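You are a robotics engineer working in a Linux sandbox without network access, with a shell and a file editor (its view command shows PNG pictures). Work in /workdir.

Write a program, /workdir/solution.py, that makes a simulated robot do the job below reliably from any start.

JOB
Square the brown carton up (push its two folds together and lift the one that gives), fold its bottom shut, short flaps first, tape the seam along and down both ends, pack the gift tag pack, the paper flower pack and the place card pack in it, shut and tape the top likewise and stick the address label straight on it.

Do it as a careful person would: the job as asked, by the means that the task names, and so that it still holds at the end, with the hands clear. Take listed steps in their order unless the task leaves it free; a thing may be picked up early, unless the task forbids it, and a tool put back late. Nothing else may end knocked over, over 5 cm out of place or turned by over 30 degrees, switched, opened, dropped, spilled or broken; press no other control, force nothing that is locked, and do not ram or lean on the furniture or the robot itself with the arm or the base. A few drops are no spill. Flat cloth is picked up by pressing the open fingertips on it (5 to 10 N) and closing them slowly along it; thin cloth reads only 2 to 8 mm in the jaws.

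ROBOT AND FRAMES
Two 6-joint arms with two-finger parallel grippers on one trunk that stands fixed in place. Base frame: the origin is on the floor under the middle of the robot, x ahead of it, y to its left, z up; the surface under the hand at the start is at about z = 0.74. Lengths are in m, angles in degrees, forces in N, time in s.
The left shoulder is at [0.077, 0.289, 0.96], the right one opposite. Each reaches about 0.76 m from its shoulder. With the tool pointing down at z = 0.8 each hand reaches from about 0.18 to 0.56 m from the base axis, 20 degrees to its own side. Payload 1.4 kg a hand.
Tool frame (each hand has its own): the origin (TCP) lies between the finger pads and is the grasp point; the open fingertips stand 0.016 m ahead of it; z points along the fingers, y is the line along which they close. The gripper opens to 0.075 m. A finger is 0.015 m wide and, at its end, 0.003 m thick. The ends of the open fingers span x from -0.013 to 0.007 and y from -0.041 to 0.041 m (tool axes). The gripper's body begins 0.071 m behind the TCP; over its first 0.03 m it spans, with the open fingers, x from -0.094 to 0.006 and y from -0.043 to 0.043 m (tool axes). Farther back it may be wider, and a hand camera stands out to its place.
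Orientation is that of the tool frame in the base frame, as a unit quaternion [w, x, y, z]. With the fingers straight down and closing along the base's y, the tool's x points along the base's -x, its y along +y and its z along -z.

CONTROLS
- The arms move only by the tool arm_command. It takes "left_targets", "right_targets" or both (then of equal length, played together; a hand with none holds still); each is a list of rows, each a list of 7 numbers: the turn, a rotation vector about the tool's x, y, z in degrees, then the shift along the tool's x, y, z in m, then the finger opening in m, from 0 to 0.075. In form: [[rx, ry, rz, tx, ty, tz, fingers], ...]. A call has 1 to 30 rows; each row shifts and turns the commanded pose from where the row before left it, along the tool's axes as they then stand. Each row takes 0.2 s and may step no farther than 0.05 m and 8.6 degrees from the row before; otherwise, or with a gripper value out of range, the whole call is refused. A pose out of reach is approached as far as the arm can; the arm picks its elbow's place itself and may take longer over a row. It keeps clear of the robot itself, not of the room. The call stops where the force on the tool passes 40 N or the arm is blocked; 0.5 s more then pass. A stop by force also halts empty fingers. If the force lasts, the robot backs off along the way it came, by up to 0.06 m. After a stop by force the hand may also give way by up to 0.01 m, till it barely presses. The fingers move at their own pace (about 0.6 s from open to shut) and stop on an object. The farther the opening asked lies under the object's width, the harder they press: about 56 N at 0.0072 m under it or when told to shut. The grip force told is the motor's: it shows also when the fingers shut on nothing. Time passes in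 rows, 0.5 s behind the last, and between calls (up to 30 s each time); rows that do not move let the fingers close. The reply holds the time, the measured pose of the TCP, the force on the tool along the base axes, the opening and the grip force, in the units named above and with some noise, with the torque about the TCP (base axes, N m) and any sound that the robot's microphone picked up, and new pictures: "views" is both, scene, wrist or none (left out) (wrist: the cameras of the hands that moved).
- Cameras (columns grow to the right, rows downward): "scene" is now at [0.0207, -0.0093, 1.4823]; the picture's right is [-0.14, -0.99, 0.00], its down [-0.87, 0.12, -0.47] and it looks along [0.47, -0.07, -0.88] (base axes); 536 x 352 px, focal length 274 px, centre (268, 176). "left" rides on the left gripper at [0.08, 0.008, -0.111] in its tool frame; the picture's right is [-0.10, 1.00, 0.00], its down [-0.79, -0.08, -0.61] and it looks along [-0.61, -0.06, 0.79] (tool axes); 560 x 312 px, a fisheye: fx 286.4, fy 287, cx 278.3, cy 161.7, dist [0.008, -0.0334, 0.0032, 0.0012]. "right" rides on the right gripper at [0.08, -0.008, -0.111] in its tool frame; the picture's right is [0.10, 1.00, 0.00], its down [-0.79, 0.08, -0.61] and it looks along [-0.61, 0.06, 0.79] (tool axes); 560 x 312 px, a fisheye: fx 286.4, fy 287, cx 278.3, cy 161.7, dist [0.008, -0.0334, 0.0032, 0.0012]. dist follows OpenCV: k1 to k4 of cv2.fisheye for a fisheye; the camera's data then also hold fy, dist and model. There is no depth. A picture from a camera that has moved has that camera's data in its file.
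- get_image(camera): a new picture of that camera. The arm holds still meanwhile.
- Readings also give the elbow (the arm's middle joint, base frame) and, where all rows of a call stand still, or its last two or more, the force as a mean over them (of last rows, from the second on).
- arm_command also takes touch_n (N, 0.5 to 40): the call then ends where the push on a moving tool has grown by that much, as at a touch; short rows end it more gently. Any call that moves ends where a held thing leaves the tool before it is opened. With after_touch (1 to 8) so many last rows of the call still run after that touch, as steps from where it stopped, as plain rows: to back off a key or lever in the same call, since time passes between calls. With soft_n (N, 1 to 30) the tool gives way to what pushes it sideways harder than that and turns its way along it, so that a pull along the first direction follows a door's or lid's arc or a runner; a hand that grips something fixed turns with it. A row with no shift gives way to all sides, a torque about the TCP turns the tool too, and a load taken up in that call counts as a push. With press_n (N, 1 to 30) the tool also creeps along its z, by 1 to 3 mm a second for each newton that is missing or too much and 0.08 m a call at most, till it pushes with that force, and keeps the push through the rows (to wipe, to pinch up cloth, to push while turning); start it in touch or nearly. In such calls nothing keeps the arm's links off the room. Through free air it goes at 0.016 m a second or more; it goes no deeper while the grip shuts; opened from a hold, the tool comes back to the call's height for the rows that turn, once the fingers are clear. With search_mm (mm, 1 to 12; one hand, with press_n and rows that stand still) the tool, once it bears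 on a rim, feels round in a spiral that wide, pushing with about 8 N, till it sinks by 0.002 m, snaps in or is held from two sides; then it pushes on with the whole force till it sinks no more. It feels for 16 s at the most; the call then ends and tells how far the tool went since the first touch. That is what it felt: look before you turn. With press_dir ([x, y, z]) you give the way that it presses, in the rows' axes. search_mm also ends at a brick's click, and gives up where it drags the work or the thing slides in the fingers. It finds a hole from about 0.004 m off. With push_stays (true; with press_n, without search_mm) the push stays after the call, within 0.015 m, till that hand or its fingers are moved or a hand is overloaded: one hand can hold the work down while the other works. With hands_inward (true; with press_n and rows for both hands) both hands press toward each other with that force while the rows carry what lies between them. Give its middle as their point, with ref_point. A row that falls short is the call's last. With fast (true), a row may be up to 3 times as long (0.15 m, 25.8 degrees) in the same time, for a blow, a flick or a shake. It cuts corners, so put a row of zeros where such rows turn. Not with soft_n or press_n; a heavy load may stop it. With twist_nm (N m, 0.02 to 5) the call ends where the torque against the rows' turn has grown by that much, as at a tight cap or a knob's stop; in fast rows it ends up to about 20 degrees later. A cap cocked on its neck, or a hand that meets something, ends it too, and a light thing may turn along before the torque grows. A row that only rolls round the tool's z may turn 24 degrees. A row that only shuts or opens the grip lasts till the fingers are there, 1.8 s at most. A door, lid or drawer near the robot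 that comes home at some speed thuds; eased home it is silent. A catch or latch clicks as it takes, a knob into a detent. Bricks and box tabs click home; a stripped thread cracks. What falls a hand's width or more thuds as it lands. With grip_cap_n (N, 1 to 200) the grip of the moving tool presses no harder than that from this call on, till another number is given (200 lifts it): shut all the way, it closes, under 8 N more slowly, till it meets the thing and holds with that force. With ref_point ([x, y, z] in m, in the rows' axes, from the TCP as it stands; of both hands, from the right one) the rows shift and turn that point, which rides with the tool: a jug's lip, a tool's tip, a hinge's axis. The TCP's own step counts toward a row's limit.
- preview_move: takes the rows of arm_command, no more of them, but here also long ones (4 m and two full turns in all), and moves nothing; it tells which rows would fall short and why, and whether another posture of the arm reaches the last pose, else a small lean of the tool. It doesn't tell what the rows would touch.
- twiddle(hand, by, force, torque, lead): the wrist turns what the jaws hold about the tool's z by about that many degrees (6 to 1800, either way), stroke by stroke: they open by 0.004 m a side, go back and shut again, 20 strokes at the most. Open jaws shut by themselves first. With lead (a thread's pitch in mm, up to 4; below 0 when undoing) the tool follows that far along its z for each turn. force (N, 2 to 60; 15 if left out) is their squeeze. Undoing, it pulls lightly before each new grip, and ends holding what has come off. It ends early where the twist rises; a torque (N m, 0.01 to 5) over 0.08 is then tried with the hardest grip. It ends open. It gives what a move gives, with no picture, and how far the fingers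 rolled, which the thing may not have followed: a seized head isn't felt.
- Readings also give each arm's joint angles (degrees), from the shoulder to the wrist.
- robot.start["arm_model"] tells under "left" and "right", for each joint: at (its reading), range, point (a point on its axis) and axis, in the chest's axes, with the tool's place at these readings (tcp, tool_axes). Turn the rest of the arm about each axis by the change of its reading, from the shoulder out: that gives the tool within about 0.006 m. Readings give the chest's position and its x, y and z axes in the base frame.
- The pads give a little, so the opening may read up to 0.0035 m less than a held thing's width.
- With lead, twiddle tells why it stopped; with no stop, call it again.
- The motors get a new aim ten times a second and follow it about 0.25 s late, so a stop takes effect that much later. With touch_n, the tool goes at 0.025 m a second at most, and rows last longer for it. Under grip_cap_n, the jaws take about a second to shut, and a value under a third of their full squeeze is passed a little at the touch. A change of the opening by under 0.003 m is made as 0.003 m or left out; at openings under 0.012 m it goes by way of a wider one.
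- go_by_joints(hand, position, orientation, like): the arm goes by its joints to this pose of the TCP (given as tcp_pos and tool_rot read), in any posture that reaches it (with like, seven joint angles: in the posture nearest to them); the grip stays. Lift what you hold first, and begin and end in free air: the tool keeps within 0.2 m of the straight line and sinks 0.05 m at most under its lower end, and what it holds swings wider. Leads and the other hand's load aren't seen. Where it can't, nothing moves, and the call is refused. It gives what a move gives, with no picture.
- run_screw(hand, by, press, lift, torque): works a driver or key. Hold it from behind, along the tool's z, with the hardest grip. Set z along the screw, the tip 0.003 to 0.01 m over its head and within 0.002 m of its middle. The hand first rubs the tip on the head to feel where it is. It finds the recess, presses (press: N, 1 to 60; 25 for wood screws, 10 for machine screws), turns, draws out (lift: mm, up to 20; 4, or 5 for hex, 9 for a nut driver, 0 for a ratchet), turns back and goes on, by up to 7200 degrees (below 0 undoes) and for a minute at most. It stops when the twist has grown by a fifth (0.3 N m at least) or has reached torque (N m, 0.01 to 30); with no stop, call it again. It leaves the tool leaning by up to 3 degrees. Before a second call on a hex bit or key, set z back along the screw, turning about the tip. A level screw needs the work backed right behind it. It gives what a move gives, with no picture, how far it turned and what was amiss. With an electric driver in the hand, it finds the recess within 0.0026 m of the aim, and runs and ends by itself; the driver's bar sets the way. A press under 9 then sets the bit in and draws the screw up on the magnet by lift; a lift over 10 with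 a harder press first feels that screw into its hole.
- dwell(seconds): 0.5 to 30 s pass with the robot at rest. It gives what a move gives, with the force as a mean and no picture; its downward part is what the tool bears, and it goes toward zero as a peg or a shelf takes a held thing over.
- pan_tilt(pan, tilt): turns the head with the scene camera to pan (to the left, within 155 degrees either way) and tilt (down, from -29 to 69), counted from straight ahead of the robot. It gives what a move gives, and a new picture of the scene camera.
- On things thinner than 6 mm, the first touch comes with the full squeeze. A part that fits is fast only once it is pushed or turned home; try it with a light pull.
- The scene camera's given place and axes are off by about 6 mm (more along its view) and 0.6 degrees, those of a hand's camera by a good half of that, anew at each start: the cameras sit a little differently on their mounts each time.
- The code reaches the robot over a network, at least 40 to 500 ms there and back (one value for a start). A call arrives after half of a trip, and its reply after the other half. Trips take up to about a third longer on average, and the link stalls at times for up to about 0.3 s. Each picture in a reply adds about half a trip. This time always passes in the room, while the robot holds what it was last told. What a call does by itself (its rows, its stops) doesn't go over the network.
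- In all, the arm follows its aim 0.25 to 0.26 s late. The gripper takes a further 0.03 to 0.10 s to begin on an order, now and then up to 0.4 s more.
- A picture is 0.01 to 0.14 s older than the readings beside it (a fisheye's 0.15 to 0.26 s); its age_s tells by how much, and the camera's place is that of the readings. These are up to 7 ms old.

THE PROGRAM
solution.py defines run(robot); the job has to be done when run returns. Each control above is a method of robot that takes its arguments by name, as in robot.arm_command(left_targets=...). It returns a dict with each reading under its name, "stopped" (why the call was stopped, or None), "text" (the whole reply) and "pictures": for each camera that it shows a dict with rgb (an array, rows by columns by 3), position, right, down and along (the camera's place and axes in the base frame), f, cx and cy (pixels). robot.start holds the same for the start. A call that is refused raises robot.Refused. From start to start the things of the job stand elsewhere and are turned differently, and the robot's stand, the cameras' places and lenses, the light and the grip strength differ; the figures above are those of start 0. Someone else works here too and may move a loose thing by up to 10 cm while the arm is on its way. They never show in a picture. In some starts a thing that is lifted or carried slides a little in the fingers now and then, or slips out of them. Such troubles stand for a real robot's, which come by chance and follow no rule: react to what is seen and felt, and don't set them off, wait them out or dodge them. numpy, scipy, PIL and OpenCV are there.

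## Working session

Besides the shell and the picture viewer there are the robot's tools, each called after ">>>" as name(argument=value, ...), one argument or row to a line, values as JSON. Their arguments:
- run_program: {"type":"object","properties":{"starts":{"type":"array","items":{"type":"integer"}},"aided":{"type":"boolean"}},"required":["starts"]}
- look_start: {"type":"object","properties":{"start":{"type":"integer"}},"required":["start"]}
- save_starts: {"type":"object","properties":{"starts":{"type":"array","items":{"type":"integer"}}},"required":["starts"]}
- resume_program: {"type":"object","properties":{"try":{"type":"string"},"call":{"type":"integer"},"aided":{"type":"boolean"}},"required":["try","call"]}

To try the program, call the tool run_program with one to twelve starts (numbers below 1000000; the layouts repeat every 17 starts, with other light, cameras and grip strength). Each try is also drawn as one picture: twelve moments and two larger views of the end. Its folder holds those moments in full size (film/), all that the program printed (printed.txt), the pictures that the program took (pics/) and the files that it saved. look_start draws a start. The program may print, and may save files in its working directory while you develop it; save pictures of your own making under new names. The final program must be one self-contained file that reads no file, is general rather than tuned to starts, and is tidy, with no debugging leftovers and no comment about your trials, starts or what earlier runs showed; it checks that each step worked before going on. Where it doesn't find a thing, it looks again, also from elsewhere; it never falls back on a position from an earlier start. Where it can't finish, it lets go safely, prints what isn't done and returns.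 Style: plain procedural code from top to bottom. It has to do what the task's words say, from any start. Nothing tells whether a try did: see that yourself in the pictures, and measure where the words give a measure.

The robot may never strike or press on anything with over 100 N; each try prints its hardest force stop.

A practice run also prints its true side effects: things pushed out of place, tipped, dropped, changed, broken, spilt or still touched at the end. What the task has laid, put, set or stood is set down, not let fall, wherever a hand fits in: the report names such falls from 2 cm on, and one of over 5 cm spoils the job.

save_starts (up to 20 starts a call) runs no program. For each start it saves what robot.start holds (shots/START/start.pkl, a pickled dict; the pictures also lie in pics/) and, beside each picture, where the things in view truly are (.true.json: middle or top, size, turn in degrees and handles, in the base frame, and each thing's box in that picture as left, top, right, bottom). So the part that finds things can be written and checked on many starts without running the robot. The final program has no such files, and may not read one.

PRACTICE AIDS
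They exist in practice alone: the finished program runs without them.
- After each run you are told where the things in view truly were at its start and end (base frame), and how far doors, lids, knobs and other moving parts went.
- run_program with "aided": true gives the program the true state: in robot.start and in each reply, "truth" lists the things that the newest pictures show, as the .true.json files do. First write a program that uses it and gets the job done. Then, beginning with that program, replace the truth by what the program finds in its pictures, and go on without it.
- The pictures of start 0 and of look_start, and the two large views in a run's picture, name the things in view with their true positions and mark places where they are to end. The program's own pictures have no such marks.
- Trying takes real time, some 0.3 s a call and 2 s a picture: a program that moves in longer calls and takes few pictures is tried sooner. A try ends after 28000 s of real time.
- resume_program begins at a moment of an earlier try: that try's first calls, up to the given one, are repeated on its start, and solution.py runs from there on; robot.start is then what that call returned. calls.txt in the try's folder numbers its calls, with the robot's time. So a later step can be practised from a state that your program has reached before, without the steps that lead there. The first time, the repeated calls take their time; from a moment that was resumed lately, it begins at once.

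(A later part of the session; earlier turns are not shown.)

```bash
cd /workdir && cat src/d_see.py src/e_things.py
```

```text
# ---------------------------------------------------------------- seeing

def project(pic, points):
    """The pixels of points of the base frame."""
    c = (points - pic['at']) @ pic['axes']
    if pic.get('model') != 'fisheye':
        return (pic['cx'], pic['cy']) + pic['f'] * c[..., :2] / np.maximum(c[..., 2:], 1e-3)
    r = np.linalg.norm(c[..., :2], axis=-1, keepdims=True) + 1e-12
    angle = np.minimum(np.arctan2(r, c[..., 2:]), 1.45)
    bent = angle * np.polyval([*pic['dist'][::-1], 1], angle ** 2)
    return (pic['cx'], pic['cy']) + (pic['f'], pic['fy']) * c[..., :2] * bent / r


def rays(pic, pixels):
    """The directions in the base frame that these pixels look in."""
    c = (np.asarray(pixels, float) - (pic['cx'], pic['cy'])) / (pic['f'], pic.get('fy', pic['f']))
    if pic.get('model') == 'fisheye':
        angle = r = np.linalg.norm(c, axis=-1, keepdims=True) + 1e-12
        for _ in range(8):
            angle = r / np.polyval([*pic['dist'][::-1], 1], np.minimum(angle, 1.45) ** 2)
        c = c / r * np.tan(np.minimum(angle, 1.45))
    return np.concatenate([c, np.ones_like(c[..., :1])], -1) @ pic['axes'].T


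def on_plane(pic, pixels, z):
    d = rays(pic, pixels)
    return pic['at'] + d * (z - pic['at'][2]) / np.minimum(d[..., 2:], -1e-3)


def sample(image, pixels):
    """The image at these pixels; 0 outside it."""
    pixels = np.asarray(pixels, np.float32)
    grid = pixels.reshape(-1, pixels.shape[-2], 2)
    return cv2.remap(image, grid, None, cv2.INTER_LINEAR, borderMode=cv2.BORDER_CONSTANT).reshape(pixels.shape[:-1] + image.shape[2:])


def camera_pose(pic, errors, mount):
    """Where a camera truly is, given the errors of its arm and of its mount (degrees, mm)."""
    at, axes = vec(*pic['position']), frame(pic['along'], vec(*pic['right']))
    at, axes = at + axes @ mount[3:] / 1000, axes @ turn(mount[:3])
    if pic['camera'] in HANDS:
        h = pic['camera']
        (p0, R0), (p1, R1) = fk(h, pic['joints'][h], AS_READ), fk(h, pic['joints'][h], errors[h])
        at, axes = p1 + R1 @ R0.T @ (at - p0), R1 @ R0.T @ axes
    return {'at': at, 'axes': axes}


def hand_parts(h, q, opening):
    p, R = fk(h, q)
    finger = np.vstack([block(vec(-0.0445, 0.015, -0.071), vec(0.101, 0.03, 0))[:4], block(vec(-0.0015, 0.0015, 0.016), vec(0.015, 0.003, 0))[:4]])
    finger += Y * opening / 2
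    return [(None, p + c @ R.T) for c in (finger, finger * (1, -1, 1), block(vec(-0.045, 0, -0.075), vec(0.1, 0.1, 0.02)))]


def card_colour(pic, colours):
    """How a camera shows the flat carton; before that is found, how it shows the warmest part of the table's middle."""
    known = 'flat carton' in WHERE
    middle, half = (flat(WHERE['flat carton']), 0.07) if known else (vec(0.42, -0.2, 0), 0.2)
    pixels = project(pic, middle + np.stack(np.meshgrid(*[np.linspace(-half, half, 30)] * 2, [TABLE]), -1).reshape(-1, 3))
    seen = sample(colours, pixels)[sample(pic['free'], pixels) > 0.99]
    if len(seen) < 20:
        raise Trouble('a camera does not show the carton')
    return np.median(seen[seen[:, 0] >= np.percentile(seen[:, 0], 20 if known else 70)], 0)


def develop(camera, reply):
    """A reply's picture with its camera's true pose, its colours as against the carton's, and where the robot hides the room."""
    pic = dict(reply['pictures'][camera], camera=camera, joints={h: joints(h, reply) for h in HANDS}, maps={})
    pic.update(camera_pose(pic, S['errors'], S['mount'][camera]))
    r, g, b = np.moveaxis(np.log(pic['rgb'].astype(np.float32) + 8), -1, 0)
    colours = np.dstack([r - b, g - (r + b) / 2 - 0.13 * (r - b), (r + g + b) / 3])
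    if camera in HANDS:
        hidden = paint(pic, hand_parts(camera, pic['joints'][camera], reply[camera + '_finger_gap']))
    else:
        hidden = paint(pic, [(None, block(vec(0.1, 0, 0.89), vec(0.1, 0.82, 0.02)))])
    hidden = cv2.dilate(hidden, np.ones((9, 9)))
    for h in set(HANDS) - {camera}:
        middles, radii = balls(h, pic['joints'][h], load=False)
        depths = (middles - pic['at']) @ pic['axes'][:, 2]
        for pixel, radius, depth in zip(project(pic, middles), radii, depths):
            if depth > 0.06 and np.abs(pixel - (pic['cx'], pic['cy'])).max() < 330:
                cv2.circle(hidden, pixel.astype(int).tolist(), int(pic['f'] * radius / depth), 1, -1)
    pic['free'] = (hidden == 0).astype(np.float32)
    if camera not in S['colours']:
        S['colours'][camera] = card_colour(pic, colours)
    pic['warm'], pic['green'], pic['light'] = np.moveaxis(colours - S['colours'][camera], -1, 0)
    return pic


def look(camera):
    return develop(camera, call('get_image', camera=camera))


def colour_map(pic, colour):
    """Per pixel: 1 where it has that colour, -1 where it has not, 0 where that cannot be told."""
    if colour not in pic['maps']:
        warm, green, light = pic['warm'], pic['green'], pic['light']
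        tests = {'brown': lambda: [(warm + 0.13) / 0.11, (green + 0.1) / 0.04],
                 'pink': lambda: [(-green - 0.065) / 0.04, (warm + 0.56) / 0.08],
                 'green': lambda: [(green - 0.05) / 0.025, (warm + 0.8) / 0.1, (-0.05 - warm) / 0.1, (246.0 - pic['rgb'][..., 0]) / 5],
                 'blue': lambda: [(-1.26 * warm - 2 * green - 0.86) / 0.12, (warm + 1.4) / 0.1],
                 'navy': lambda: [(-warm - 0.85) / 0.2],
                 'orange': lambda: [(warm - 0.2) / 0.2],
                 'black': lambda: [(np.percentile(light, 80) - light - 0.6) / 0.2, (-warm - 0.36) / 0.08],
                 'white': lambda: [(light - np.percentile(light, 80) + 0.5) / 0.3, (-warm - 0.39) / 0.08]}[colour]()
        known = pic['free'] if colour in ('black', 'white') else pic['free'] * np.clip((light + 1.8) / 0.4, 0, 1)
        if colour in ('pink', 'green'):
            known = known * (pic['rgb'][..., 1] < 250)
        pic['maps'][colour] = (np.clip(np.min(tests, 0), -1, 1) * known).astype(np.float32)
    return pic['maps'][colour]


def rim_edges(pic, corners):
    """Those edges of a prism that form its outline in a picture, as pairs of corner numbers."""
    n = len(corners) // 2
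    i, j = np.arange(n), (np.arange(n) + 1) % n
    a, b, c = np.array([np.r_[i, 0, n], np.r_[j, 1, n + 1], np.r_[i + n, 2, n + 2]])
    normals = np.cross(corners[b] - corners[a], corners[c] - corners[a])
    faces = ((pic['at'] - corners[a]) * normals).sum(1) * ((corners[a] - corners.mean(0)) * normals).sum(1) > 0
    edges = np.column_stack([np.r_[i, i + n, j], np.r_[j, j + n, j + n]])
    return edges[np.r_[faces[:n] != faces[n], faces[:n] != faces[n + 1], faces[:n] != faces[j]]]


def paint(pic, parts):
    """An image that holds, for each pixel, the number of the last of the parts (colour, corners) to cover it, from 1 on."""
    image = np.zeros(pic['rgb'].shape[:2], np.uint8)
    t = np.linspace(0, 1, 5)[:, None, None]
    for number, (_, corners) in enumerate(parts, 1):
        ends = corners[rim_edges(pic, corners)]
        pixels = np.clip(project(pic, ends[:, 0] * t + ends[:, 1] * (1 - t)).reshape(-1, 2), -2000, 2000)
        if len(pixels):
            cv2.fillConvexPoly(image, cv2.convexHull(np.round(pixels * 8).astype(np.int32)), number, shift=3)
    return image


def outline(pic, parts, reach):
    """Points on the parts' outlines (as weights of their corners), the outward normals, and where the picture has the edge."""
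    image = paint(pic, parts).astype(np.float32)
    corners = np.vstack([c for _, c in parts])
    kinds = np.array([None] + [colour for colour, _ in parts])
    offsets = np.arange(-reach - 3, reach + 4)
    found, first, count = [], 0, 0
    for colour, own in parts:
        for a, b in rim_edges(pic, own) + first if colour else ():
            n = min(40, int(np.linalg.norm(np.diff(project(pic, corners[[a, b]]), axis=0)) / 4))
            if n == 0:
                continue
            weights = np.zeros((n, len(corners)))
            weights[:, b] = (np.arange(n) + 0.5) / n
            weights[:, a] = 1 - weights[:, b]
            points = weights @ corners
            pixels = project(pic, points)
            along = project(pic, points + 0.01 * (corners[b] - corners[a])) - pixels
            normals = along[:, ::-1] * (1, -1) / (np.linalg.norm(along, axis=1, keepdims=True) + 1e-9)
            normals *= np.sign(((pixels - project(pic, points + 0.01 * (own.mean(0) - points))) * normals).sum(1))[:, None]
            inner, outer = (kinds[np.round(sample(image, np.round(pixels + k * normals))).astype(int)] for k in (-1.0, 2.5))
            profile = sample(colour_map(pic, colour), pixels[:, None] + offsets[:, None] * normals[:, None])
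            shown = (inner == colour) & (outer != colour) & (np.abs(profile[:, [reach, reach + 6]]).min(1) > 0.05)
            sums = np.cumsum(profile, 1)
            steps = (2 * sums[:, 3:-3] - sums[:, :-6] - sums[:, 6:]) / 3
            best = np.argmax(steps - 0.5 * (offsets[3:-3] / reach) ** 2, 1)
            rows = np.arange(n)
            window = profile[rows[:, None], best[:, None] + np.arange(1, 7)]
            high, low = window[:, :2].max(1), window[:, 4:].min(1)
            shift = offsets[best] + 0.5 + np.clip((window - low[:, None]) / np.maximum(high - low, 0.5)[:, None], 0, 1).sum(1)
            good = (inner == colour) & (outer != colour) & (steps[rows, best] > 1.1)
            count += (shown | good).sum()
            found.append((weights[good], normals[good], (pixels + shift[:, None] * normals)[good]))
        first += len(own)
    return [np.vstack(f) for f in zip(*found or [(np.zeros((0, len(corners))), np.zeros((0, 2)), np.zeros((0, 2)))])] + [count]


def misses(pic, parts, edges):
    weights, normals, pixels = edges[:3]
    return ((project(pic, weights @ np.vstack([c for _, c in parts])) - pixels) * normals).sum(1)


def fit(pics, model, guess, spread, reaches=(12, 8, 5, 3, 3)):
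    """Lays a model's outline on the pictures. Returns its numbers and the share of the outline that fits.

    The cameras never agree exactly, so each of several pictures may shift by a few pixels."""
    count = len(guess)
    slack = [0.7 if pic['camera'] == 'scene' else 2.0 for pic in pics[:None if len(pics) > 1 else 0]]
    guess, spread = np.r_[guess, np.zeros(2 * len(slack))], np.r_[spread, np.repeat(slack, 2)]

    def shifted(x):
        return [dict(pic, cx=pic['cx'] + dx, cy=pic['cy'] + dy) for pic, (dx, dy) in zip(pics, x[count:].reshape(-1, 2))] or pics

    def residuals(x):
        parts = model(x[:count])
        return np.concatenate([misses(pic, parts, e) for pic, e in zip(shifted(x), edges)])
    x = guess.copy()
    for reach in reaches:
        edges = [outline(pic, model(x[:count]), reach) for pic in shifted(x)]
        r = residuals(x)
        J = np.column_stack([residuals(x + d) - r for d in np.diag(spread) * 0.01]) * 100
        step = np.zeros(len(x))
        for _ in range(6):
            w = 0.25 / (1 + ((r + J @ step) / (reach / 4)) ** 2) ** 2 / (reach / 3) ** 2
            step = -np.linalg.solve(J.T @ (J * w[:, None]) + np.eye(len(x)), J.T @ (w * r) + (x - guess) / spread)
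        x = x + step * spread
    return x[:count], (np.abs(r + J @ step) < 1.2).sum() / max(20, sum(e[3] for e in edges))


def search(pic, model, guess, reach, turns):
    """Shifts and turns a model (x, y, turn, ...) to where a picture's colours match it best. Returns its numbers and the match, up to 1."""
    cell, best = 0.003, (guess, -1.0)
    corners = np.vstack([c for _, c in model(guess)])
    half = int(np.linalg.norm(corners[:, :2] - guess[:2], axis=1).max() / cell + np.ptp(corners[:, 2]) / cell) + 6
    n = int(reach / cell) + 1
    steps = np.arange(-half - n, half + n + 1) * cell
    pixels = project(pic, np.stack(np.meshgrid(guess[0] + steps, guess[1] + steps, corners[:, 2].mean(), indexing='ij'), -1)[:, :, 0])
    colours = {colour for colour, _ in model(guess)} - {None}
    maps = {colour: sample(colour_map(pic, colour), pixels) for colour in colours}
    for more in turns:
        numbers = np.r_[guess[:2], guess[2] + more, guess[3:]]
        parts = model(numbers)
        image = np.round(sample(paint(pic, parts), np.round(pixels[n:-n, n:-n]))).astype(int)
        kinds = np.array(['room'] + [colour for colour, _ in parts])[image]
        match = 0
        for colour in colours:
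            inside = (kinds == colour).astype(np.float32)
            ring = cv2.dilate(inside, np.ones((9, 9))) * (kinds == 'room')
            pattern = (inside / (inside.sum() + 1) - 0.5 * ring / (ring.sum() + 1)).astype(np.float32)
            whole, sure = (cv2.matchTemplate(m, pattern, cv2.TM_CCORR) for m in (maps[colour], np.maximum(maps[colour], 0)))
            match = match + np.minimum((whole + 0.5) / 2, 1.5 * sure) / len(colours)
        if match.max() > best[1]:
            numbers[:2] += (np.array(np.unravel_index(match.argmax(), match.shape)) - n) * cell
            best = (numbers, match.max())
    return best


# ---------------------------------------------------------------- the things

PACKS = {'gift tag pack': ('pink', vec(0.092, 0.056, 0.024)),
         'paper flower pack': ('green', vec(0.08, 0.056, 0.034)),
         'place card pack': ('blue', vec(0.096, 0.054, 0.03))}
GUN_HEIGHT = 0.769
HANDLE, ROLL = vec(-0.195, 0.033, -0.007), vec(-0.108, 0.0575, 0)
GUN_PARTS = [('navy', block(vec(-0.235, 0.033, 0), vec(0.12, 0.024, 0.032))), ('orange', disc(ROLL, 0.055, 0.05)),
             ('navy', disc(ROLL + Z * 0.025, 0.037, 0.002)), (None, disc(NOTHING, 0.0125, 0.05))]
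SHAPES = {name: [(colour, block(Z * (TABLE + size[2] / 2), size)), (None, block(Z * (TABLE + size[2]), size * (0.84, 0.76, 0.01)))]
          for name, (colour, size) in PACKS.items()}
SHAPES['feeder'] = [('black', block(vec(0, 0, 0.777), vec(0.118, 0.12, 0.074))), ('white', block(vec(-0.033, 0, 0.815), vec(0.1, 0.064, 0.0005)))]
SHAPES['gun'] = [(colour, corners + Z * GUN_HEIGHT) for colour, corners in GUN_PARTS]
SHAPES['standing gun'] = [(colour, (corners - ROLL) @ (rot(Y, -21) @ rot(X, -90)).T + Z * (TABLE + 0.055)) for colour, corners in GUN_PARTS]
SHAPES['flat carton'] = [('brown', block(vec(0, y, z), vec(*size), rot(X, slope))) for y, z, size, slope in (
    (0.075, 0.742, (0.243, 0.214, 0.003), 0), (0.075, 0.742, (0.091, 0.222, 0.004), 0), (0.11, 0.7475, (0.237, 0.146, 0.003), -2),
    (0.11, 0.7475, (0.091, 0.152, 0.004), -2), (-0.11, 0.7465, (0.237, 0.146, 0.003), 0), (-0.075, 0.7505, (0.243, 0.214, 0.003), 0),
    (-0.075, 0.7495, (0.091, 0.222, 0.006), 0))]
USUAL_AREA = {'flat carton': (0.42, -0.2, 0), 'gun': (0.55, -0.45, 0), 'feeder': (0.5, 0.05, 0), **dict.fromkeys(PACKS, (0.38, 0.05, 0))}
LOAD_BALLS = {'label': [(0, 0, z, 0.035) for z in (0.035, 0.075)], **dict.fromkeys(PACKS, [(x, 0, 0.012, 0.028) for x in (-0.025, 0, 0.025)])}
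AWAY = {h: (vec(0.15, SIDE[h] * 0.54, 1.0), rot(Z, SIDE[h] * 70) @ DOWN, []) for h in HANDS}


def placed(parts, v, up=0.0):
    return [(colour, corners @ rot(Z, v[2]).T + flat(v, up)) for colour, corners in parts]


def model_of(name, up=0.0):
    return lambda v: placed(SHAPES[name], v, up)


def note(name, v, parts=None):
    """Keeps where a thing is, and the room that it takes."""
    WHERE[name] = np.array(v, float)
    W = rot(Z, v[2])
    ROOM[name] = [(flat(v) + W @ (c.min(0) + c.max(0)) / 2, W, np.ptp(c, axis=0) / 2) for _, c in parts or SHAPES[name]]


def sight(model, pic, guess, reach, turns):
    """Where a picture shows a model near a guess, and how surely; 0 if it does not show it."""
    v, match = search(pic, model, vec(*guess), reach, turns)
    if np.linalg.norm(v[:2] - guess[:2]) > 0.04:
        v, match = search(pic, model, v, 0.03, (-12, -6, 0, 6, 12))
    v, share = fit([pic], model, v, (0.01, 0.01, 6), (5, 4, 3, 3))
    S['seen'] = ('thing', round(float(match), 2), round(share, 2))  #dev
    return v, (match + share) * (match >= 0.2 and share >= 0.15)


def locate(name, pic, guess, reach, turns):
    """Finds a thing near a guess and notes it. Tells whether it was there."""
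    v, sure = sight(model_of(name), pic, guess, reach, turns)
    if sure:
        note(name, v)
    return sure > 0


def every_turn(name):
    return {'flat carton': np.arange(-90, 90, 7.5), **dict.fromkeys(PACKS, np.arange(-90, 90, 15))}.get(name, np.arange(-180, 180, 15))


def survey(pic):
    """Finds the things on the table."""
    for name, middle in USUAL_AREA.items():
        locate(name, pic, middle, 0.35, every_turn(name))
```

```bash
cd /workdir && cat src/f_survey.py src/g_carton.py src/k_run.py
```

```text
# ---------------------------------------------------------------- getting to know the room and the robot's errors

CAMERA = vec(0.08, 0, -0.111)
HEAD = (-15, 60)


def viewpoints(h, target, near, far, lean=55):
    """Sets of joint angles, clear of everything, from which the hand's camera has the target in view."""
    azimuth, tilt, distance, roll = np.random.default_rng(0).uniform((0, 0, near, 0), (360, lean, far, 360), (4000, 4)).T
    sights = rot(Z, azimuth) @ rot(Y, tilt) @ rot(Z, roll) @ DOWN
    tools = sights @ rot(Y, 22)
    q = [ik(h, p, R) for p, R in zip(target - sights[:, :, 2] * distance[:, None] - tools @ CAMERA, tools)]
    q = np.array([angles for angles in q if leeway(angles) > 6] + [JOINT_LOW])
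    q = q[:-1][((room_gap(h, q) > 0.05) & (arm_gap({h: q, OTHER[h]: joints(OTHER[h])}) > 0.07))[:-1]]
    if len(q) == 0:
        raise Trouble('no place for the hand to look from')
    return q


def varied(q, start, count):
    """Some of these postures, as unlike each other as can be, in an order that makes short ways."""
    weights, chosen, order = (1.5, 1.5, 1, 1, 1, 0.6), [q[0]], [start]
    while len(chosen) < min(count, len(q)):
        chosen.append(q[np.linalg.norm((q[:, None] - np.array(chosen)) * weights, axis=2).min(1).argmax()])
    while chosen:
        order.append(chosen.pop(int(np.argmin([np.linalg.norm(order[-1] - angles) for angles in chosen]))))
    return order[1:]


def look_from(h, goal):
    travel(grip=0.075, **{h: goal})
    fingers(h, 0.075, hold=0)
    return look(h)


def look_round(h, target, count):
    """Pictures of a target with the hand's camera, from several sides."""
    for q in varied(viewpoints(h, target, 0.3, 0.42), joints(h), count):
        yield look_from(h, (*fk(h, q), []))


def look_along(h, target, way):
    """A near picture of a target with the hand's camera, taken about in that direction."""
    views = viewpoints(h, target, 0.2, 0.28, 70)
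    p, R = fk(h, views)
    sights = target - p - R @ CAMERA
    best = np.argmax(sights @ way / np.linalg.norm(sights, axis=1) - 0.002 * np.linalg.norm(views - joints(h), axis=1))
    return look_from(h, (p[best], R[best], []))


def turn_head(pan, tilt):
    return develop('scene', call('pan_tilt', pan=pan, tilt=tilt))


def carton_edges(pic, guess, least):
    """Points on the flat carton's outline, in its own frame, with the normals and pixels of their edges in the picture."""
    def model(v):
        return placed([(colour, (c - Z * TABLE) @ turn(vec(*v[4:], 0)).T + Z * (TABLE + v[3])) for colour, c in SHAPES['flat carton']], v)
    v, _ = search(pic, model, np.r_[guess, 0, 0, 0], 0.07, (-12, -8, -4, 0, 4, 8, 12))
    v, share = fit([pic], model, v, (0.02, 0.02, 4, 0.025, 5, 5), (24, 16, 12, 8, 5, 3, 3))
    weights, normals, pixels, _ = outline(pic, model(v), 3)
    good = np.abs(misses(pic, model(v), (weights, normals, pixels))) < (1.5 if share > least else 0)
    return weights[good] @ np.vstack([c for _, c in SHAPES['flat carton']]), normals[good], pixels[good]


def solve_errors(pics):
    """The errors of the arms and of the cameras' mounts that make all pictures of the flat carton agree.

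    Where the hands begin, their readings are taken to be right within a few millimetres."""
    first = {h: joints(h, S['robot'].start) for h in HANDS}
    usual = np.r_[[0, 0.8, 0, 0, 0, 0, 0, 0, 0, 0, -0.8] * 2, np.zeros(18), WHERE['flat carton']]
    spread = np.r_[[0.5, 0.6, 0.6, 2.5, 1.3, 3.5, 14, 7, 6, 0.35, 0.6] * 2, [0.25, 0.25, 0.15, 2.2, 2.2, 2.2] * 2,
                   0.45, 0.45, 0.2, 2.5, 2.5, 12, 0.03, 0.03, 3]

    def unpack(x):
        x = usual + x * spread
        return dict(zip(HANDS, x[:22].reshape(2, 11))), dict(zip(HANDS + ('scene',), x[22:40].reshape(3, 6))), x[40:]

    def corrected(errors, mount):
        return [{**pic, **camera_pose(pic, errors, mount[pic['camera']])} for pic in pics]

    def residuals(x):
        errors, mount, v = unpack(x)
        return np.concatenate([(fk(h, first[h], errors[h])[0] - fk(h, first[h], AS_READ)[0]) / (0.0025, 0.0035, 0.003) for h in HANDS]
                              + [((project(pic, points @ rot(Z, v[2]).T + flat(v)) - pixels) * normals).sum(1)
                                 for pic, (points, normals, pixels) in zip(corrected(errors, mount), edges)])
    x = np.zeros(len(spread))
    for least in (0.55, 0.45, 0.45):
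        errors, mount, v = unpack(x)
        edges = [carton_edges(pic, v, least) for pic in corrected(errors, mount)]
        trust = np.repeat([0.015 if pic['camera'] in HANDS else 0.2 for pic in pics], [len(e[0]) for e in edges])
        for scale in (30, 10, 3, 2, 2):
            r = residuals(x)
            J = np.column_stack([residuals(x + d) - r for d in np.eye(len(x)) * 0.01]) * 100
            w = np.r_[np.ones(6), trust / (1 + (r[6:] / scale) ** 2)]
            x -= np.linalg.solve(J.T @ (J * w[:, None]) + np.eye(len(x)), J.T @ (w * r) + x)
        used = [pic['camera'] for pic, e in zip(pics, edges) if len(e[0]) > 40]
        if len(used) == len(pics):
            break
    S['seen'] = ('calibration', used.count('left'), used.count('right'), round(float(np.median(np.abs(r))), 2))  #dev
    if min(used.count(h) for h in HANDS) < 3 or 'scene' not in used or np.median(np.abs(r)) > 1.3:
        raise Trouble('the pictures of the carton do not agree')
    S['errors'], S['mount'], v = unpack(x)
    note('flat carton', v)
    aim_as_told()


def note_surroundings():
    """The leaflet, other things and a wall stand behind and beside the work; the hands keep out of there."""
    far, edge = max(0.58, WHERE['flat carton'][0] + 0.21), WHERE['feeder'][1] - 0.08
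    ROOM['beyond'] = [(vec(far + 0.14, edge - 0.3, 0.835), rot(Y, 23), vec(0.09, 0.3, 0.19)),
                      (vec(WHERE['feeder'][0] + 0.35, 0.3, TABLE), np.eye(3), vec(0.2, 0.3, 0.09)),
                      (vec(0.4, min(-0.77, WHERE['gun'][1] - 0.3) - 0.1, 1), np.eye(3), vec(1, 0.1, 1))]


def look_over():
    """Looks the table over, from several head poses if need be."""
    WHERE.clear()
    ROOM.clear()
    ROOM['beyond'] = [(vec(0.45, 0, TABLE), np.eye(3), vec(0.3, 0.7, 0.08)), (vec(0.4, -0.87, 1), np.eye(3), vec(1, 0.1, 1))]
    travel(**AWAY)
    locate('flat carton', turn_head(*HEAD), USUAL_AREA['flat carton'], 0.35, every_turn('flat carton'))
    S['colours'].clear()
    survey(develop('scene', S['reply']))
    for head in ((5, 66), (-35, 56), (-15, 48)):
        if len(WHERE) < len(USUAL_AREA):
            survey(turn_head(*head))
            survey(turn_head(*HEAD))
    for name in ('flat carton', 'gun', 'feeder'):
        if name not in WHERE:
            raise Trouble('the %s is not found' % name)
    note_surroundings()


def calibrate():
    """Finds the things, then learns from pictures of the flat carton how far the arms and cameras are off."""
    look_over()
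    pics = []
    for h in HANDS:
        pics += look_round(h, flat(WHERE['flat carton'], TABLE), 6 + 2 * S['attempt'])
        travel(**{h: AWAY[h]})
    if has_moved('flat carton', model_of('flat carton')):
        raise Trouble('the flat carton has moved')
    solve_errors(pics + [develop('scene', S['reply'])])
    survey(develop('scene', S['reply']))


def find_again(name, hands=HANDS):
    """Takes the hands out of the way and looks for a thing all over the table: with the head, then with their cameras."""
    guess = WHERE.get(name, USUAL_AREA[name])
    travel(**{h: AWAY[h] for h in hands})
    if locate(name, look('scene'), guess, 0.35, every_turn(name)):
        return
    found = any(locate(name, turn_head(*head), guess, 0.35, every_turn(name)) for head in ((-40, 56), (10, 64)))
    turn_head(*HEAD)
    for h in hands:
        found = found or any(locate(name, pic, guess, 0.25, every_turn(name)) for pic in look_round(h, flat(guess, TABLE), 4))
        travel(**{h: AWAY[h]})
    if not found:
        raise Trouble('the %s is not found' % name)


def find_packs():
    for name in PACKS:
        if name not in WHERE:
            find_again(name)
    S['table edge'] = min(WHERE['flat carton'][0] - 0.12, *(WHERE[name][0] - 0.035 for name in PACKS))


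def reach_over(h, name, hover):
    """Brings a hand over a thing and finds that with the hand's camera. Tells whether it is still about where it was."""
    before = WHERE[name]
    if locate(name, look_from(h, hover), before, 0.11, np.arange(-36, 37, 12)):
        return np.all(np.abs(WHERE[name] - before) < (0.025, 0.025, 20))
    find_again(name, [h])
    stayed = np.all(np.abs(WHERE[name] - before) < (0.008, 0.008, 8))
    if stayed:
        travel(**{h: hover})
    return stayed


# ---------------------------------------------------------------- the carton, once it is squared

LENGTH, WIDTH, HEIGHT, FLAP = 0.224, 0.154, 0.091, 0.076
STANCES = {'lying': (TABLE + 0.0785, rot(Y, -90)), 'on its flaps': (TABLE + 0.1215, np.eye(3)), 'upright': (TABLE + 0.0475, np.eye(3))}
LONG, SHORT = slice(4, 6), slice(6, 8)


def carton_parts(v):
    """The numbers are x, y, turn and shear, then how far the upper and any lower flaps (far, near, left, right) lean inward."""
    height, axes = STANCES[S['stance']]
    across = rot(Z, v[3]) @ X
    height -= (S['stance'] == 'lying') * (1 - cos(v[3])) * WIDTH / 2
    parts = [block(NOTHING, vec(WIDTH + 0.003, LENGTH + 0.003, HEIGHT), np.column_stack([across, Y, Z]))]
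    for k, angle in enumerate(v[4:]):
        up, short = (Z, -Z)[k // 4], k // 2 % 2
        hinge, along, size = ((across * WIDTH / 2, Y, LENGTH - 0.01), (Y * LENGTH / 2, across, WIDTH - 0.008))[short]
        hinge = hinge * (1, -1)[k % 2]
        way = up * cos(angle) - unit(hinge - along * (hinge @ along)) * sin(angle)
        parts.append(block(hinge + up * (HEIGHT / 2 - 0.003 * short) + way * FLAP / 2, vec(size, FLAP, 0.003),
                           np.column_stack([along, way, np.cross(along, way)])))
    return [('brown', corners @ axes.T + Z * height) for corners in parts]


def carton_model(v):
    return placed(carton_parts(v), v)


def note_carton(v):
    note('carton', v, carton_parts(v))


def foresee(stance, v):
    """Keeps a way in which the carton may stand after the next moves; the last of them is the intended one."""
    S['guesses'] = [(stance, v)] + (S['guesses'] or [(S['stance'], WHERE['carton'])])


def foresee_flaps(pair, angle):
    v = WHERE['carton'].copy()
    v[pair] = angle
    foresee(S['stance'], v)


def carton():
    """The middle of the carton's rim, and its axes: y lies along the seam."""
    v = WHERE['carton']
    return flat(v, STANCES[S['stance']][0] + HEIGHT / 2), rot(Z, v[2])


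def lookout(h):
    """A pose from which the hand's camera sees the carton from the hand's own side."""
    target = flat(WHERE['carton'], STANCES[S['stance']][0] + 0.03)
    poses = []
    for azimuth, tilt, distance in ((60, 55, 0.34), (45, 58, 0.34), (75, 55, 0.34), (60, 45, 0.32), (35, 50, 0.32), (90, 50, 0.32)):
        sight = rot(Z, -SIDE[h] * azimuth) @ rot(Y, -tilt) @ DOWN
        R = sight @ rot(Y, 25)
        poses.append((target - sight[:, 2] * distance - R @ CAMERA, R, []))
    return max(poses, key=lambda goal: min(3, leeway(ik(h, *goal[:2])), room_gap(h, ik(h, *goal[:2]), 0.075) * 100))


def carton_fits(pics, guesses, turns):
    """Lays the carton on the pictures in one guessed way after another. Gives the share that fits, the stance and the numbers."""
    for S['stance'], guess in guesses:
        spread = np.r_[0.01, 0.01, 5, 2, np.full(len(guess) - 4, 5)]
        for pic, reach in zip([None] + pics, (0, 0.13, 0.04, 0.04)):
            start = guess if pic is None else search(pic, carton_model, guess, reach, turns)[0]
            v, share = fit(pics, carton_model, start, spread, (12, 12, 8, 5, 3, 3))
            yield share, S['stance'], v


def watch(turns=(-8, 0, 8), enough=0.5, trust=0.05):
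    """Looks at the carton with the head's and the free hands' cameras and notes how it stands.

    Where the pictures hardly decide, the way that was intended counts for a little more."""
    hands = [h for h in HANDS if not S['held'][h]]
    for _ in range(3):
        guesses = S['guesses'] or [(S['stance'], WHERE['carton'])]
        S['stance'], expected = guesses[0]
        note_carton(expected)
        travel(grip=0.075, **{h: lookout(h) for h in hands})
        pics, fits = [look(camera) for camera in ['scene'] + hands], []
        for found in carton_fits(pics, guesses, turns):
            fits.append(found)
            if found[0] > enough:
                break
        share, S['stance'], v = fits[np.argmax([found[0] + trust * (k <= len(pics)) for k, found in enumerate(fits)])]
        S['seen'] = ('carton', len(fits), round(float(share), 2))  #dev
        note_carton(v)
        if share <= 0.36:
            travel(**AWAY)
            pic = look('scene')
            fits = [(*search(pic, carton_model, guess, 0.16, np.arange(-90, 90, 10)), S['stance']) for S['stance'], guess in guesses]
            v, _, S['stance'] = max(fits, key=lambda found: found[1])
            note_carton(v)
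        elif np.linalg.norm(v[:2] - expected[:2]) < 0.06:
            S['guesses'] = []
            return pics
        S['guesses'] = [(S['stance'], v)] + guesses
    raise Trouble('the carton does not look as it should')


def has_moved(name, model):
    """Tells from a picture of the scene whether a thing has left its place, and notes the new one."""
    pic = look('scene')
    here = search(pic, model, WHERE[name], 0.003, (0,))[1]
    v, match = search(pic, model, WHERE[name], 0.13, (-20, -10, 0, 10, 20))
    S['seen'] = (name, round(float(here), 2), round(float(match), 2))  #dev
    if match < here + 0.04 or np.linalg.norm(v[:2] - WHERE[name][:2]) < 0.009:
        return False
    note(name, v, carton_parts(v) if name == 'carton' else None)
    return True


def approach(goal, *stage, grip=0.0, hands=HANDS):
    """Brings the hands to goal(h, *stage) beside the carton, and makes sure that it is still there."""
    confirmed = False
    for _ in range(4):
        before = WHERE['carton']
        travel(grip=grip, **{h: goal(h, *stage) for h in hands})
        if confirmed or not has_moved('carton', carton_model):
            return
        watch()
        confirmed = np.linalg.norm(WHERE['carton'][:2] - before[:2]) < 0.008
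    raise Trouble('the carton does not stay in its place')


def working_spot(y=-0.17, wanted=0.155):
    """Where the carton can be worked on, near this y and with its middle about that far from the other things."""
    spots = np.array([(x, y, 0.76) for x in np.arange(0.41, 0.451, 0.01) for y in np.arange(-0.26, -0.165, 0.01)])
    room = np.min([outside(spots, box) for name in (*PACKS, 'feeder') for box in ROOM.get(name, ())], 0)
    usual = vec(0.43 + 0.15 * (WHERE['carton'][0] - 0.43), y, 0.76)
    return flat(spots[np.argmax(3 * np.minimum(room, wanted) - np.linalg.norm((spots - usual) * (2, 1, 1), axis=1))])


# ---------------------------------------------------------------- the job

TAPING = [('taping one half of the %s', tape_right_half), ('turning the carton round for the %s', half_turn),
          ('taping the other half of the %s', tape_right_half)]
JOB = [('finding the things', calibrate),
       ('finding the packs', find_packs),
       ('laying the tape gun ready', park_gun),
       ('easing the creases', ease_creases),
       ('squaring the carton', square),
       ('standing it bottom up', stand_up),
       ('folding the bottom shut', fold_shut),
       *((words % 'bottom', step) for words, step in TAPING),
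       ('tipping the carton over', tip_over),
       ('standing it on its bottom', stand_up),
       ('spreading the top flaps', open_up),
       *(('packing the ' + name, pack, name) for name in PACKS),
       ('looking the packed carton over', watch),
       ('folding the top shut', fold_shut),
       *((words % 'top', step) for words, step in TAPING),
       ('sticking the label on', stick_label),
       ('putting the tape gun back', put_gun_back)]


def clear_hands():
    """After a trouble: draws the hands back from whatever they are near, and sets down what the right one still holds."""
    aim_as_told()
    play({'right': S['told']['right'][None]}, hold=7)
    if gap('right') < 0.015:
        if S['held']['right'] == 'gun':
            ROOM['standing gun'] = [(flat(pose('right')[0], TABLE) + X * 0.1, np.eye(3), vec(0.2, 0.2, 0.09))]
        S['held']['right'] = None
    for h in HANDS:
        if not S['held'][h]:
            fingers(h, max(S['grip'][h], 0.015))
        p, R = pose(h)
        if S['held'][h] != 'gun' and room_gap(h, joints(h)) < 0.03:
            go(**{h: [(p - R[:, 2] * 0.04 + Z * 0.04, R, [])]}, step=0.015)
    if S['held']['right'] == 'gun':
        at, axes = roller()
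        if axes[2, 2] < 0.7:
            go(right=[gun_goal(at + vec(0, -0.01, 0.06), axes), gun_goal(vec(at[0], min(at[1], S['parking'][1] + 0.04), at[2] + 0.06), axes)], step=0.02)
            swing_gun(*lying(S['parking'], 0.045))
        lay_gun(S['parking'])
    elif S['held']['right']:
        set_back(S['held']['right'])


def insist(words, step, *arguments):
    """Does a step. After a trouble it finds out how things stand and takes the step up again. Tells whether it worked."""
    for S['attempt'] in range(4):
        try:
            if S['attempt']:
                clear_hands()
                if 'carton' in WHERE:
                    travel(**AWAY)
                    watch(turns=(-30, -15, 0, 15, 30), enough=0.7, trust=0)
            step(*arguments)
            done(words)  #dev
            return True
        except Trouble as trouble:
            print('Trouble in %s: %s' % (words, trouble))
            troubled()  #dev
    return False


def withdraw():
    clear_hands()
    if S['held']['left']:
        label_back()
    travel(grip=0.075, **AWAY)


def run(robot):
    begin(robot)
    steps = list(JOB)
    while steps and insist(*steps[0]):
        steps.pop(0)
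    WHERE.pop('carton', None)
    insist('taking the hands away', withdraw)
    print('Not done: ' + '; '.join(step[0] for step in steps) + '.' if steps else 'The job is done.')
```

```bash
cd /workdir && cat src/h_fold.py
```

```text
# ---------------------------------------------------------------- squaring the carton and folding its flaps

def squaring_place():
    """The nearest place where both hands can work on the flat carton, and from where it need not go to the right, which would skew it."""
    v = WHERE['flat carton']
    return vec(np.clip(v[0], 0.41, 0.44), min(v[1], -0.245), np.clip(v[2], -4, 4))


def find_flat_carton():
    travel(**{h: (flat(WHERE['flat carton'], 0.92) + vec(-0.07, SIDE[h] * 0.3, 0), rot(Y, -20) @ DOWN, []) for h in HANDS})
    if not locate('flat carton', look('scene'), WHERE['flat carton'], 0.13, np.arange(-36, 37, 6)):
        find_again('flat carton')
        note('flat carton', np.r_[WHERE['flat carton'][:2], wrap(WHERE['flat carton'][2], 180)])


def line_up():
    """Slides the flat carton under two fingertips to where it can be squared."""
    def goal(h, v, up, down=0.0, drag=NOTHING):
        s = SIDE[h]
        return tip(flat(v, 0.751 - 0.002 * s + up) + rot(Z, v[2]) @ Y * s * 0.12, rot(X, -s * 20) @ rot(Y, lean) @ DOWN, drag - Z * down)
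    for _ in range(4):
        v, wanted = WHERE['flat carton'], squaring_place()
        if np.all(np.abs(wanted - v) < (0.02, 0.02, 6)):
            return
        lean = 8 if wanted[0] > v[0] + 0.01 else -12
        travel(grip=0.0, **{h: goal(h, v, 0.05) for h in HANDS})
        if not has_moved('flat carton', model_of('flat carton')):
            drag = {h: 3 * unit(goal(h, wanted, 0)[0] - goal(h, v, 0)[0]) for h in HANDS}
            both(goal, [(v, 0.016)], step=0.018)
            both(goal, [(v, 0), (v, 0, 4), (v, 0, 8)], step=0.008)
            go(**{h: [goal(h, v + (wanted - v) * t, 0, 8, drag[h]) for t in (0.1, 0.4, 0.7, 1)] for h in HANDS}, step=0.012)
            both(goal, [(wanted, 0), (wanted, 0.05)], step=0.02)
            note('flat carton', wanted)
        find_flat_carton()
    raise Trouble('the flat carton does not slide')


def flex(height, push):
    """Pushes the folds together and lifts the right one half way, once. Tells whether it gave.

    A flat carton gives only to a push along the plane between its layers. So the left fingers' corner rests on the table,
    and the right fingers' corner is set at this height above it."""
    corner = {h: vec(0.006, -SIDE[h] * 0.003, 0.016) for h in HANDS}
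    level = dict.fromkeys(HANDS, TABLE)
    v = WHERE['flat carton']
    W = rot(Z, v[2])

    def goal(h, out, up=None, angle=2.0, force=0.0):
        s = SIDE[h]
        R = W @ rot(X, -s * 22) @ rot(Y, -20) @ DOWN
        if h == 'left':
            y, z = 0.185 + max(out, 0.006), 0.002 if up is None else up
        else:
            y, z = -0.035 - 0.15 * cos(angle) - out, 0.15 * (sin(angle) - sin(2)) + (height if up is None else up)
        at = flat(v, level[h] + z) + W @ Y * (y - s * 0.0003 * force)
        return at - R @ corner[h], R, [(W @ vec(0, -s * force, -0.12 * force * (s > 0)), corner[h])]

    def place(h):
        return pose(h)[0] + pose(h)[1] @ corner[h]

    def span():
        return np.linalg.norm(place('left') - place('right'))
    travel(grip=0.0, **{h: goal(h, 0.014, 0.045) for h in HANDS})
    if has_moved('flat carton', model_of('flat carton')):
        return False
    both(goal, [(0.014, 0.014)], step=0.016)
    both(goal, [(0.014, -0.005)], step=0.0065)
    S['level'] = {h: place(h)[2] + 0.28 * (place(h)[2] - TABLE + 0.005) - 0.0022 for h in HANDS}
    level.update(S['level'])
    both(goal, [(0.014, 0.012), (0.007, 0.012), (0.007,)], step=0.007)
    level['right'] += S['level']['right'] + height - place('right')[2]
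    both(goal, [(-0.008,), (-0.008, None, 2, 5)], step=0.005)
    gave = False
    if span() > 0.353:
        both(goal, [(-0.006, None, *w) for w in ((2, push), (8, push), (14, push - 2), (22, 12), (32, 8), (46, 5))], step=0.01)
        gave = 0.33 < span() < 0.355
        if gave:
            call('dwell', seconds=3)
        both(goal, [(-0.006, None, angle, 4) for angle in (32, 18, 6)], step=0.016)
    pushed = (place('left') - flat(v)) @ W @ Y - 0.185
    both(goal, [(0.016, 0.013), (0.016, 0.05)], step=0.016)
    note('flat carton', v + flat(W @ Y * pushed))
    return gave


def ease_creases():
    for height, push in ((0.0105, 19), (0.009, 22), (0.0105, 22), (0.012, 22), (0.0105, 24), (0.0075, 24)):
        find_flat_carton()
        line_up()
        if flex(height, push):
            S['stance'] = 'lying'
            note_carton(np.r_[WHERE['flat carton'], -82, np.zeros(8)])
            del ROOM['flat carton']
            return
    raise Trouble('neither fold of the carton gives')


def square():
    """Pushes the folds together, lifts the right one and folds it well over, since it springs back."""
    def at(y, z):
        v = WHERE['carton']
        return flat(v, z) + rot(Z, v[2]) @ Y * (0.106 - 0.075 * sin(v[3]) + y)

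    def hand(y, z, lean, fy=0, fz=0):
        W = rot(Z, WHERE['carton'][2])
        return tip(at(y, z), W @ rot(X, lean) @ rot(Y, -20) @ DOWN, W @ vec(0, fy, fz))

    def lifter(angle, lean, fy, fz, shift=0.0, deep=0.012):
        return hand(shift - 0.213 - 0.152 * cos(angle) + deep * sin(lean) - 0.004 * cos(lean),
                    0.744 + 0.152 * sin(angle) - deep * cos(lean) - 0.004 * sin(lean), lean, fy, fz)
    if WHERE['carton'][3] > -7:
        return
    approach(lambda h: hand(0.018, 0.79, -20) if h == 'left' else hand(-0.385, 0.79, 3))
    shift = np.clip(WHERE['flat carton'][1] + 0.125 - at(0, 0)[1], -0.055, 0)
    for shear in (-65, -45, -25, 0):
        foresee('lying', np.r_[at(shift * (shear > -30) - 0.111 + 0.075 * sin(shear), 0)[:2], WHERE['carton'][2], shear, np.zeros(8)])
    left, right = (S['level'][h] + 0.003 for h in HANDS)
    go(left=[hand(0.018, left + 0.01, -20)], right=[hand(-0.385, right + 0.01, 3)], step=0.02)
    go(left=[hand(0.016, left + 0.001, -20), hand(0.005, left, -20, -3, -3), hand(0.005, left, -20, -12, -6)],
       right=[hand(-0.383, right + 0.001, 3), hand(-0.374, right + 0.001, 3, 3), hand(-0.367, right + 0.001, 3, 14, -1)], step=0.007)
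    go(left=[hand(0.005, left + up, -20, fy, fz) for up, fy, fz in ((0, -12, -6), (0, -10, -6), (0.001, -6, -4), (0.002, -3, -2),
                                                                    (0.004, -2, 0), (0.009, -2, 0), (0.017, -2, 0))],
       right=[lifter(9, 3, 14, -1, deep=0.008)] + [lifter(*w, -1) for w in ((16, 3, 12), (30, 0, 8), (45, -5, 4), (60, -15, 3),
                                                                             (72, -22, 3), (84, -30, 3))], step=0.012)
    go(left=[hand(0.005 + shift, 0.76, -25, -3), hand(0.007 + shift, 0.756, -35, -1)],
       right=[lifter(84, -30, 2, -1, shift), lifter(98, -40, 3, -8, shift)], step=0.012)
    go(left=[hand(0.02 + shift, 0.82, -25), hand(0.06 + shift, 0.89, -25), hand(0.215 + shift, 0.94, -25)])
    go(right=[lifter(angle, -35, 1, -4, shift) for angle in (115, 128, 138)], step=0.012)
    call('dwell', seconds=11)
    go(right=[lifter(angle, -30, 0, -1, shift) for angle in (120, 105, 90)] + [hand(-0.25 + shift, 0.91, -25), hand(-0.3 + shift, 0.94, -10)], step=0.015)
    watch()
    if WHERE['carton'][3] < -7:
        raise Trouble('the carton does not stay square')


def stand_up():
    """Pinches the upper flap that faces the robot and stands the carton on its far end, at the working spot."""
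    def pinch(hinge, heading, slope, back=0.0):
        F = rot(Z, heading) @ rot(Y, slope)
        z = F @ rot(Z, -10) @ X
        return hinge - F[:, 0] * (0.052 + back), frame(z, np.cross(-F[:, 2], z)), []

    def before(h, lower, back):
        W = rot(Z, WHERE['carton'][2])
        return pinch(flat(WHERE['carton'], 0.894) - W @ (X * HEIGHT / 2 + lower * vec(0.012, 0, 0.022)), WHERE['carton'][2], 35, back)

    def tipped(angle, slope, lift=0.0, back=0.0):
        return pinch(S['spot'] + vec(-0.075, 0, TABLE + lift) + rot(Y, angle) @ vec(-HEIGHT - (0.004 if taped else FLAP), 0, 0.15), 0, slope, back)
    if S['stance'] != 'lying':
        return
    taped = len(WHERE['carton']) == 8
    S['spot'] = working_spot(-0.21, 0.2) if taped else working_spot()
    if not 0.385 < WHERE['carton'][0] < 0.5:
        slide_to_spot()
    travel(left=AWAY['left'])
    approach(before, 0.3, 0.07, grip=0.07, hands=['right'])
    go(right=[before('right', 1, 0.04), before('right', 1, 0)], step=0.02)
    go(right=[before('right', 0, 0)], grip=0.0, hold=3, step=0.01)
    if gap('right') < 0.001:
        raise Trouble('the flap is not in the fingers')
    foresee('lying', np.r_[S['spot'][:2] - (0.06, 0), 0, WHERE['carton'][3:]])
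    foresee('upright' if taped else 'on its flaps', np.r_[S['spot'][:2], 0, WHERE['carton'][3:]])
    aloft = flat(WHERE['carton'], 0.94 if taped else 0.978) - X * 0.02
    go(right=[pinch(aloft, WHERE['carton'][2], 62), tipped(68, 75, 0.028)], step=0.016)
    go(right=[tipped(68, 75), tipped(78, 76), tipped(90, 76)], step=0.012)
    fingers('right', 0.05)
    go(right=[tipped(90, 65, back=0.055)], step=0.02)
    watch()
    if S['stance'] == 'lying':
        raise Trouble('the carton does not stand')


RAMPS = {'left': rot(X, -45) @ rot(Y, -35) @ rot(Z, -90) @ DOWN, 'right': rot(X, 46) @ rot(Y, -4) @ DOWN}


def spread_long_flaps():
    """Bends the long flaps outward, out of the short ones' way, by pressing the fingers' slopes on their edges."""
    def goal(h, angle, out=0, down=0, up=0.0):
        (rim, W), s = carton(), SIDE[h]
        return tip(rim + W @ vec(-s * (0.051 + FLAP * sin(angle)), s * 0.02, FLAP * cos(angle) - 0.012 + up), W @ RAMPS[h], W @ vec(-s * out, 0, -down))
    if WHERE['carton'][LONG].max() < -6:
        return
    approach(goal, 0, 0, 0, 0.045)
    foresee_flaps(LONG, -12)
    both(goal, [(0, 0, 0, 0.005), (0, 1, 1), (10, 2.5, 5), (20, 3, 6), (28, 3, 6)], step=0.008, hold=10)
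    both(goal, [(10,), (0,), (0, 0, 0, 0.05)], step=0.015)
    watch()
    if WHERE['carton'][LONG].max() > 1:
        raise Trouble('a long flap leans inward')


def spread_short_flaps():
    """Bends the short flaps outward, out of the hand's way."""
    def goal(h, angle, out=0, down=0, up=0.0):
        (rim, W), s = carton(), SIDE[h]
        return tip(rim + W @ vec(0, s * (0.087 + FLAP * sin(angle)), FLAP * cos(angle) - 0.02 + up),
                   W @ rot(X, -s * 45) @ rot(Z, -s * 90) @ DOWN, W @ vec(0, s * out, -down))
    if WHERE['carton'][SHORT].max() < -12:
        return
    approach(goal, 0, 0, 0, 0.05)
    foresee_flaps(SHORT, -24)
    both(goal, [(0, 0, 0, 0.005), (0, 1, 1), (10, 2, 3), (25, 2, 4), (45, 2, 4)], step=0.01, hold=10)
    both(goal, [(20,), (0,), (0, 0, 0, 0.05)], step=0.02)
    watch()
    if WHERE['carton'][SHORT].max() > -5:
        raise Trouble('a short flap stays in the way')


def fold_short_flaps():
    """Folds the short flaps far into the carton and holds them there, so that they spring back to about level."""
    def goal(h, angle, radius=0.058, out=0.0, force=0.0):
        (rim, W), s = carton(), SIDE[h]
        return tip(rim + W @ (vec(0, s * 0.108, -0.004) + rot(X, s * angle) @ vec(0, s * (0.004 + out), radius)),
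                   W @ rot(Y, -12) @ rot(X, -s * np.interp(angle, (0, 90, 150), (48, 37, 26))) @ rot(Z, -s * 90) @ DOWN,
                   W @ rot(X, s * angle) @ Y * -s * force)
    approach(goal, 0, 0.11, 0.06)
    foresee_flaps(SHORT, 88)
    both(goal, [(0, 0.045, 0.06), (0, 0.05, 0.03)], step=0.02)
    both(goal, [(0, 0.05)] + [(angle, 0.058, 0, 3.5) for angle in range(15, 151, 15)], step=0.01)
    call('dwell', seconds=6)
    depth = carton()[0][2] - max(fingertips(h)[2] for h in HANDS)
    print('depth %.3f' % depth, end=' ')  #dev
    both(goal, [(110,), (90,), (70,), (50,), (20, 0.1, 0.03)], step=0.015)
    watch()
    if depth < 0.02 or WHERE['carton'][SHORT].min() < 55:
        raise Trouble('a short flap does not fold')


def fold_long_flaps():
    """Folds the long flaps shut and holds them there. They spring back to about 50 degrees."""
    def goal(h, angle, inward=0, down=0, up=0.0):
        (rim, W), s = carton(), SIDE[h]
        angle = min(0, WHERE['carton'][LONG][HANDS.index(h)]) if angle is None else angle
        u = FLAP * sin(angle) - 0.025
        v = max(FLAP * cos(angle) - 0.008, u * cos(angle) / max(sin(angle), 1e-3) + 0.003)
        return tip(rim + W @ vec(s * (FLAP - u), s * 0.035, v + up), W @ RAMPS[h], W @ vec(-s * inward, 0, -down))
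    approach(goal, None, 0, 0, 0.035)
    foresee_flaps(LONG, 52)
    both(goal, [(None, 0, 0, 0.005), (None, 1, 1), (10, 2.5, 6), (20, 3, 8)], step=0.008)
    both(goal, [(32, 3, 8), (45, 2, 7), (60, 1, 7), (75, 0.5, 7), (90, 0, 8)], step=0.01)
    call('dwell', seconds=8)
    height = max(fingertips(h)[2] for h in HANDS) - carton()[0][2]
    print('height %.3f' % height, end=' ')  #dev
    both(goal, [(75,), (60,), (50,), (45, 0, 0, 0.04)], step=0.015)
    watch()
    if height > 0.018 or WHERE['carton'][LONG].min() < 30:
        raise Trouble('a long flap does not fold')


def open_up():
    straighten(20)
    spread_long_flaps()
    spread_short_flaps()


def fold_shut():
    straighten(20)
    if WHERE['carton'][LONG].max() < 35:
        spread_long_flaps()
        fold_short_flaps()
    fold_long_flaps()
    S['strips'] = [0, 0]
```

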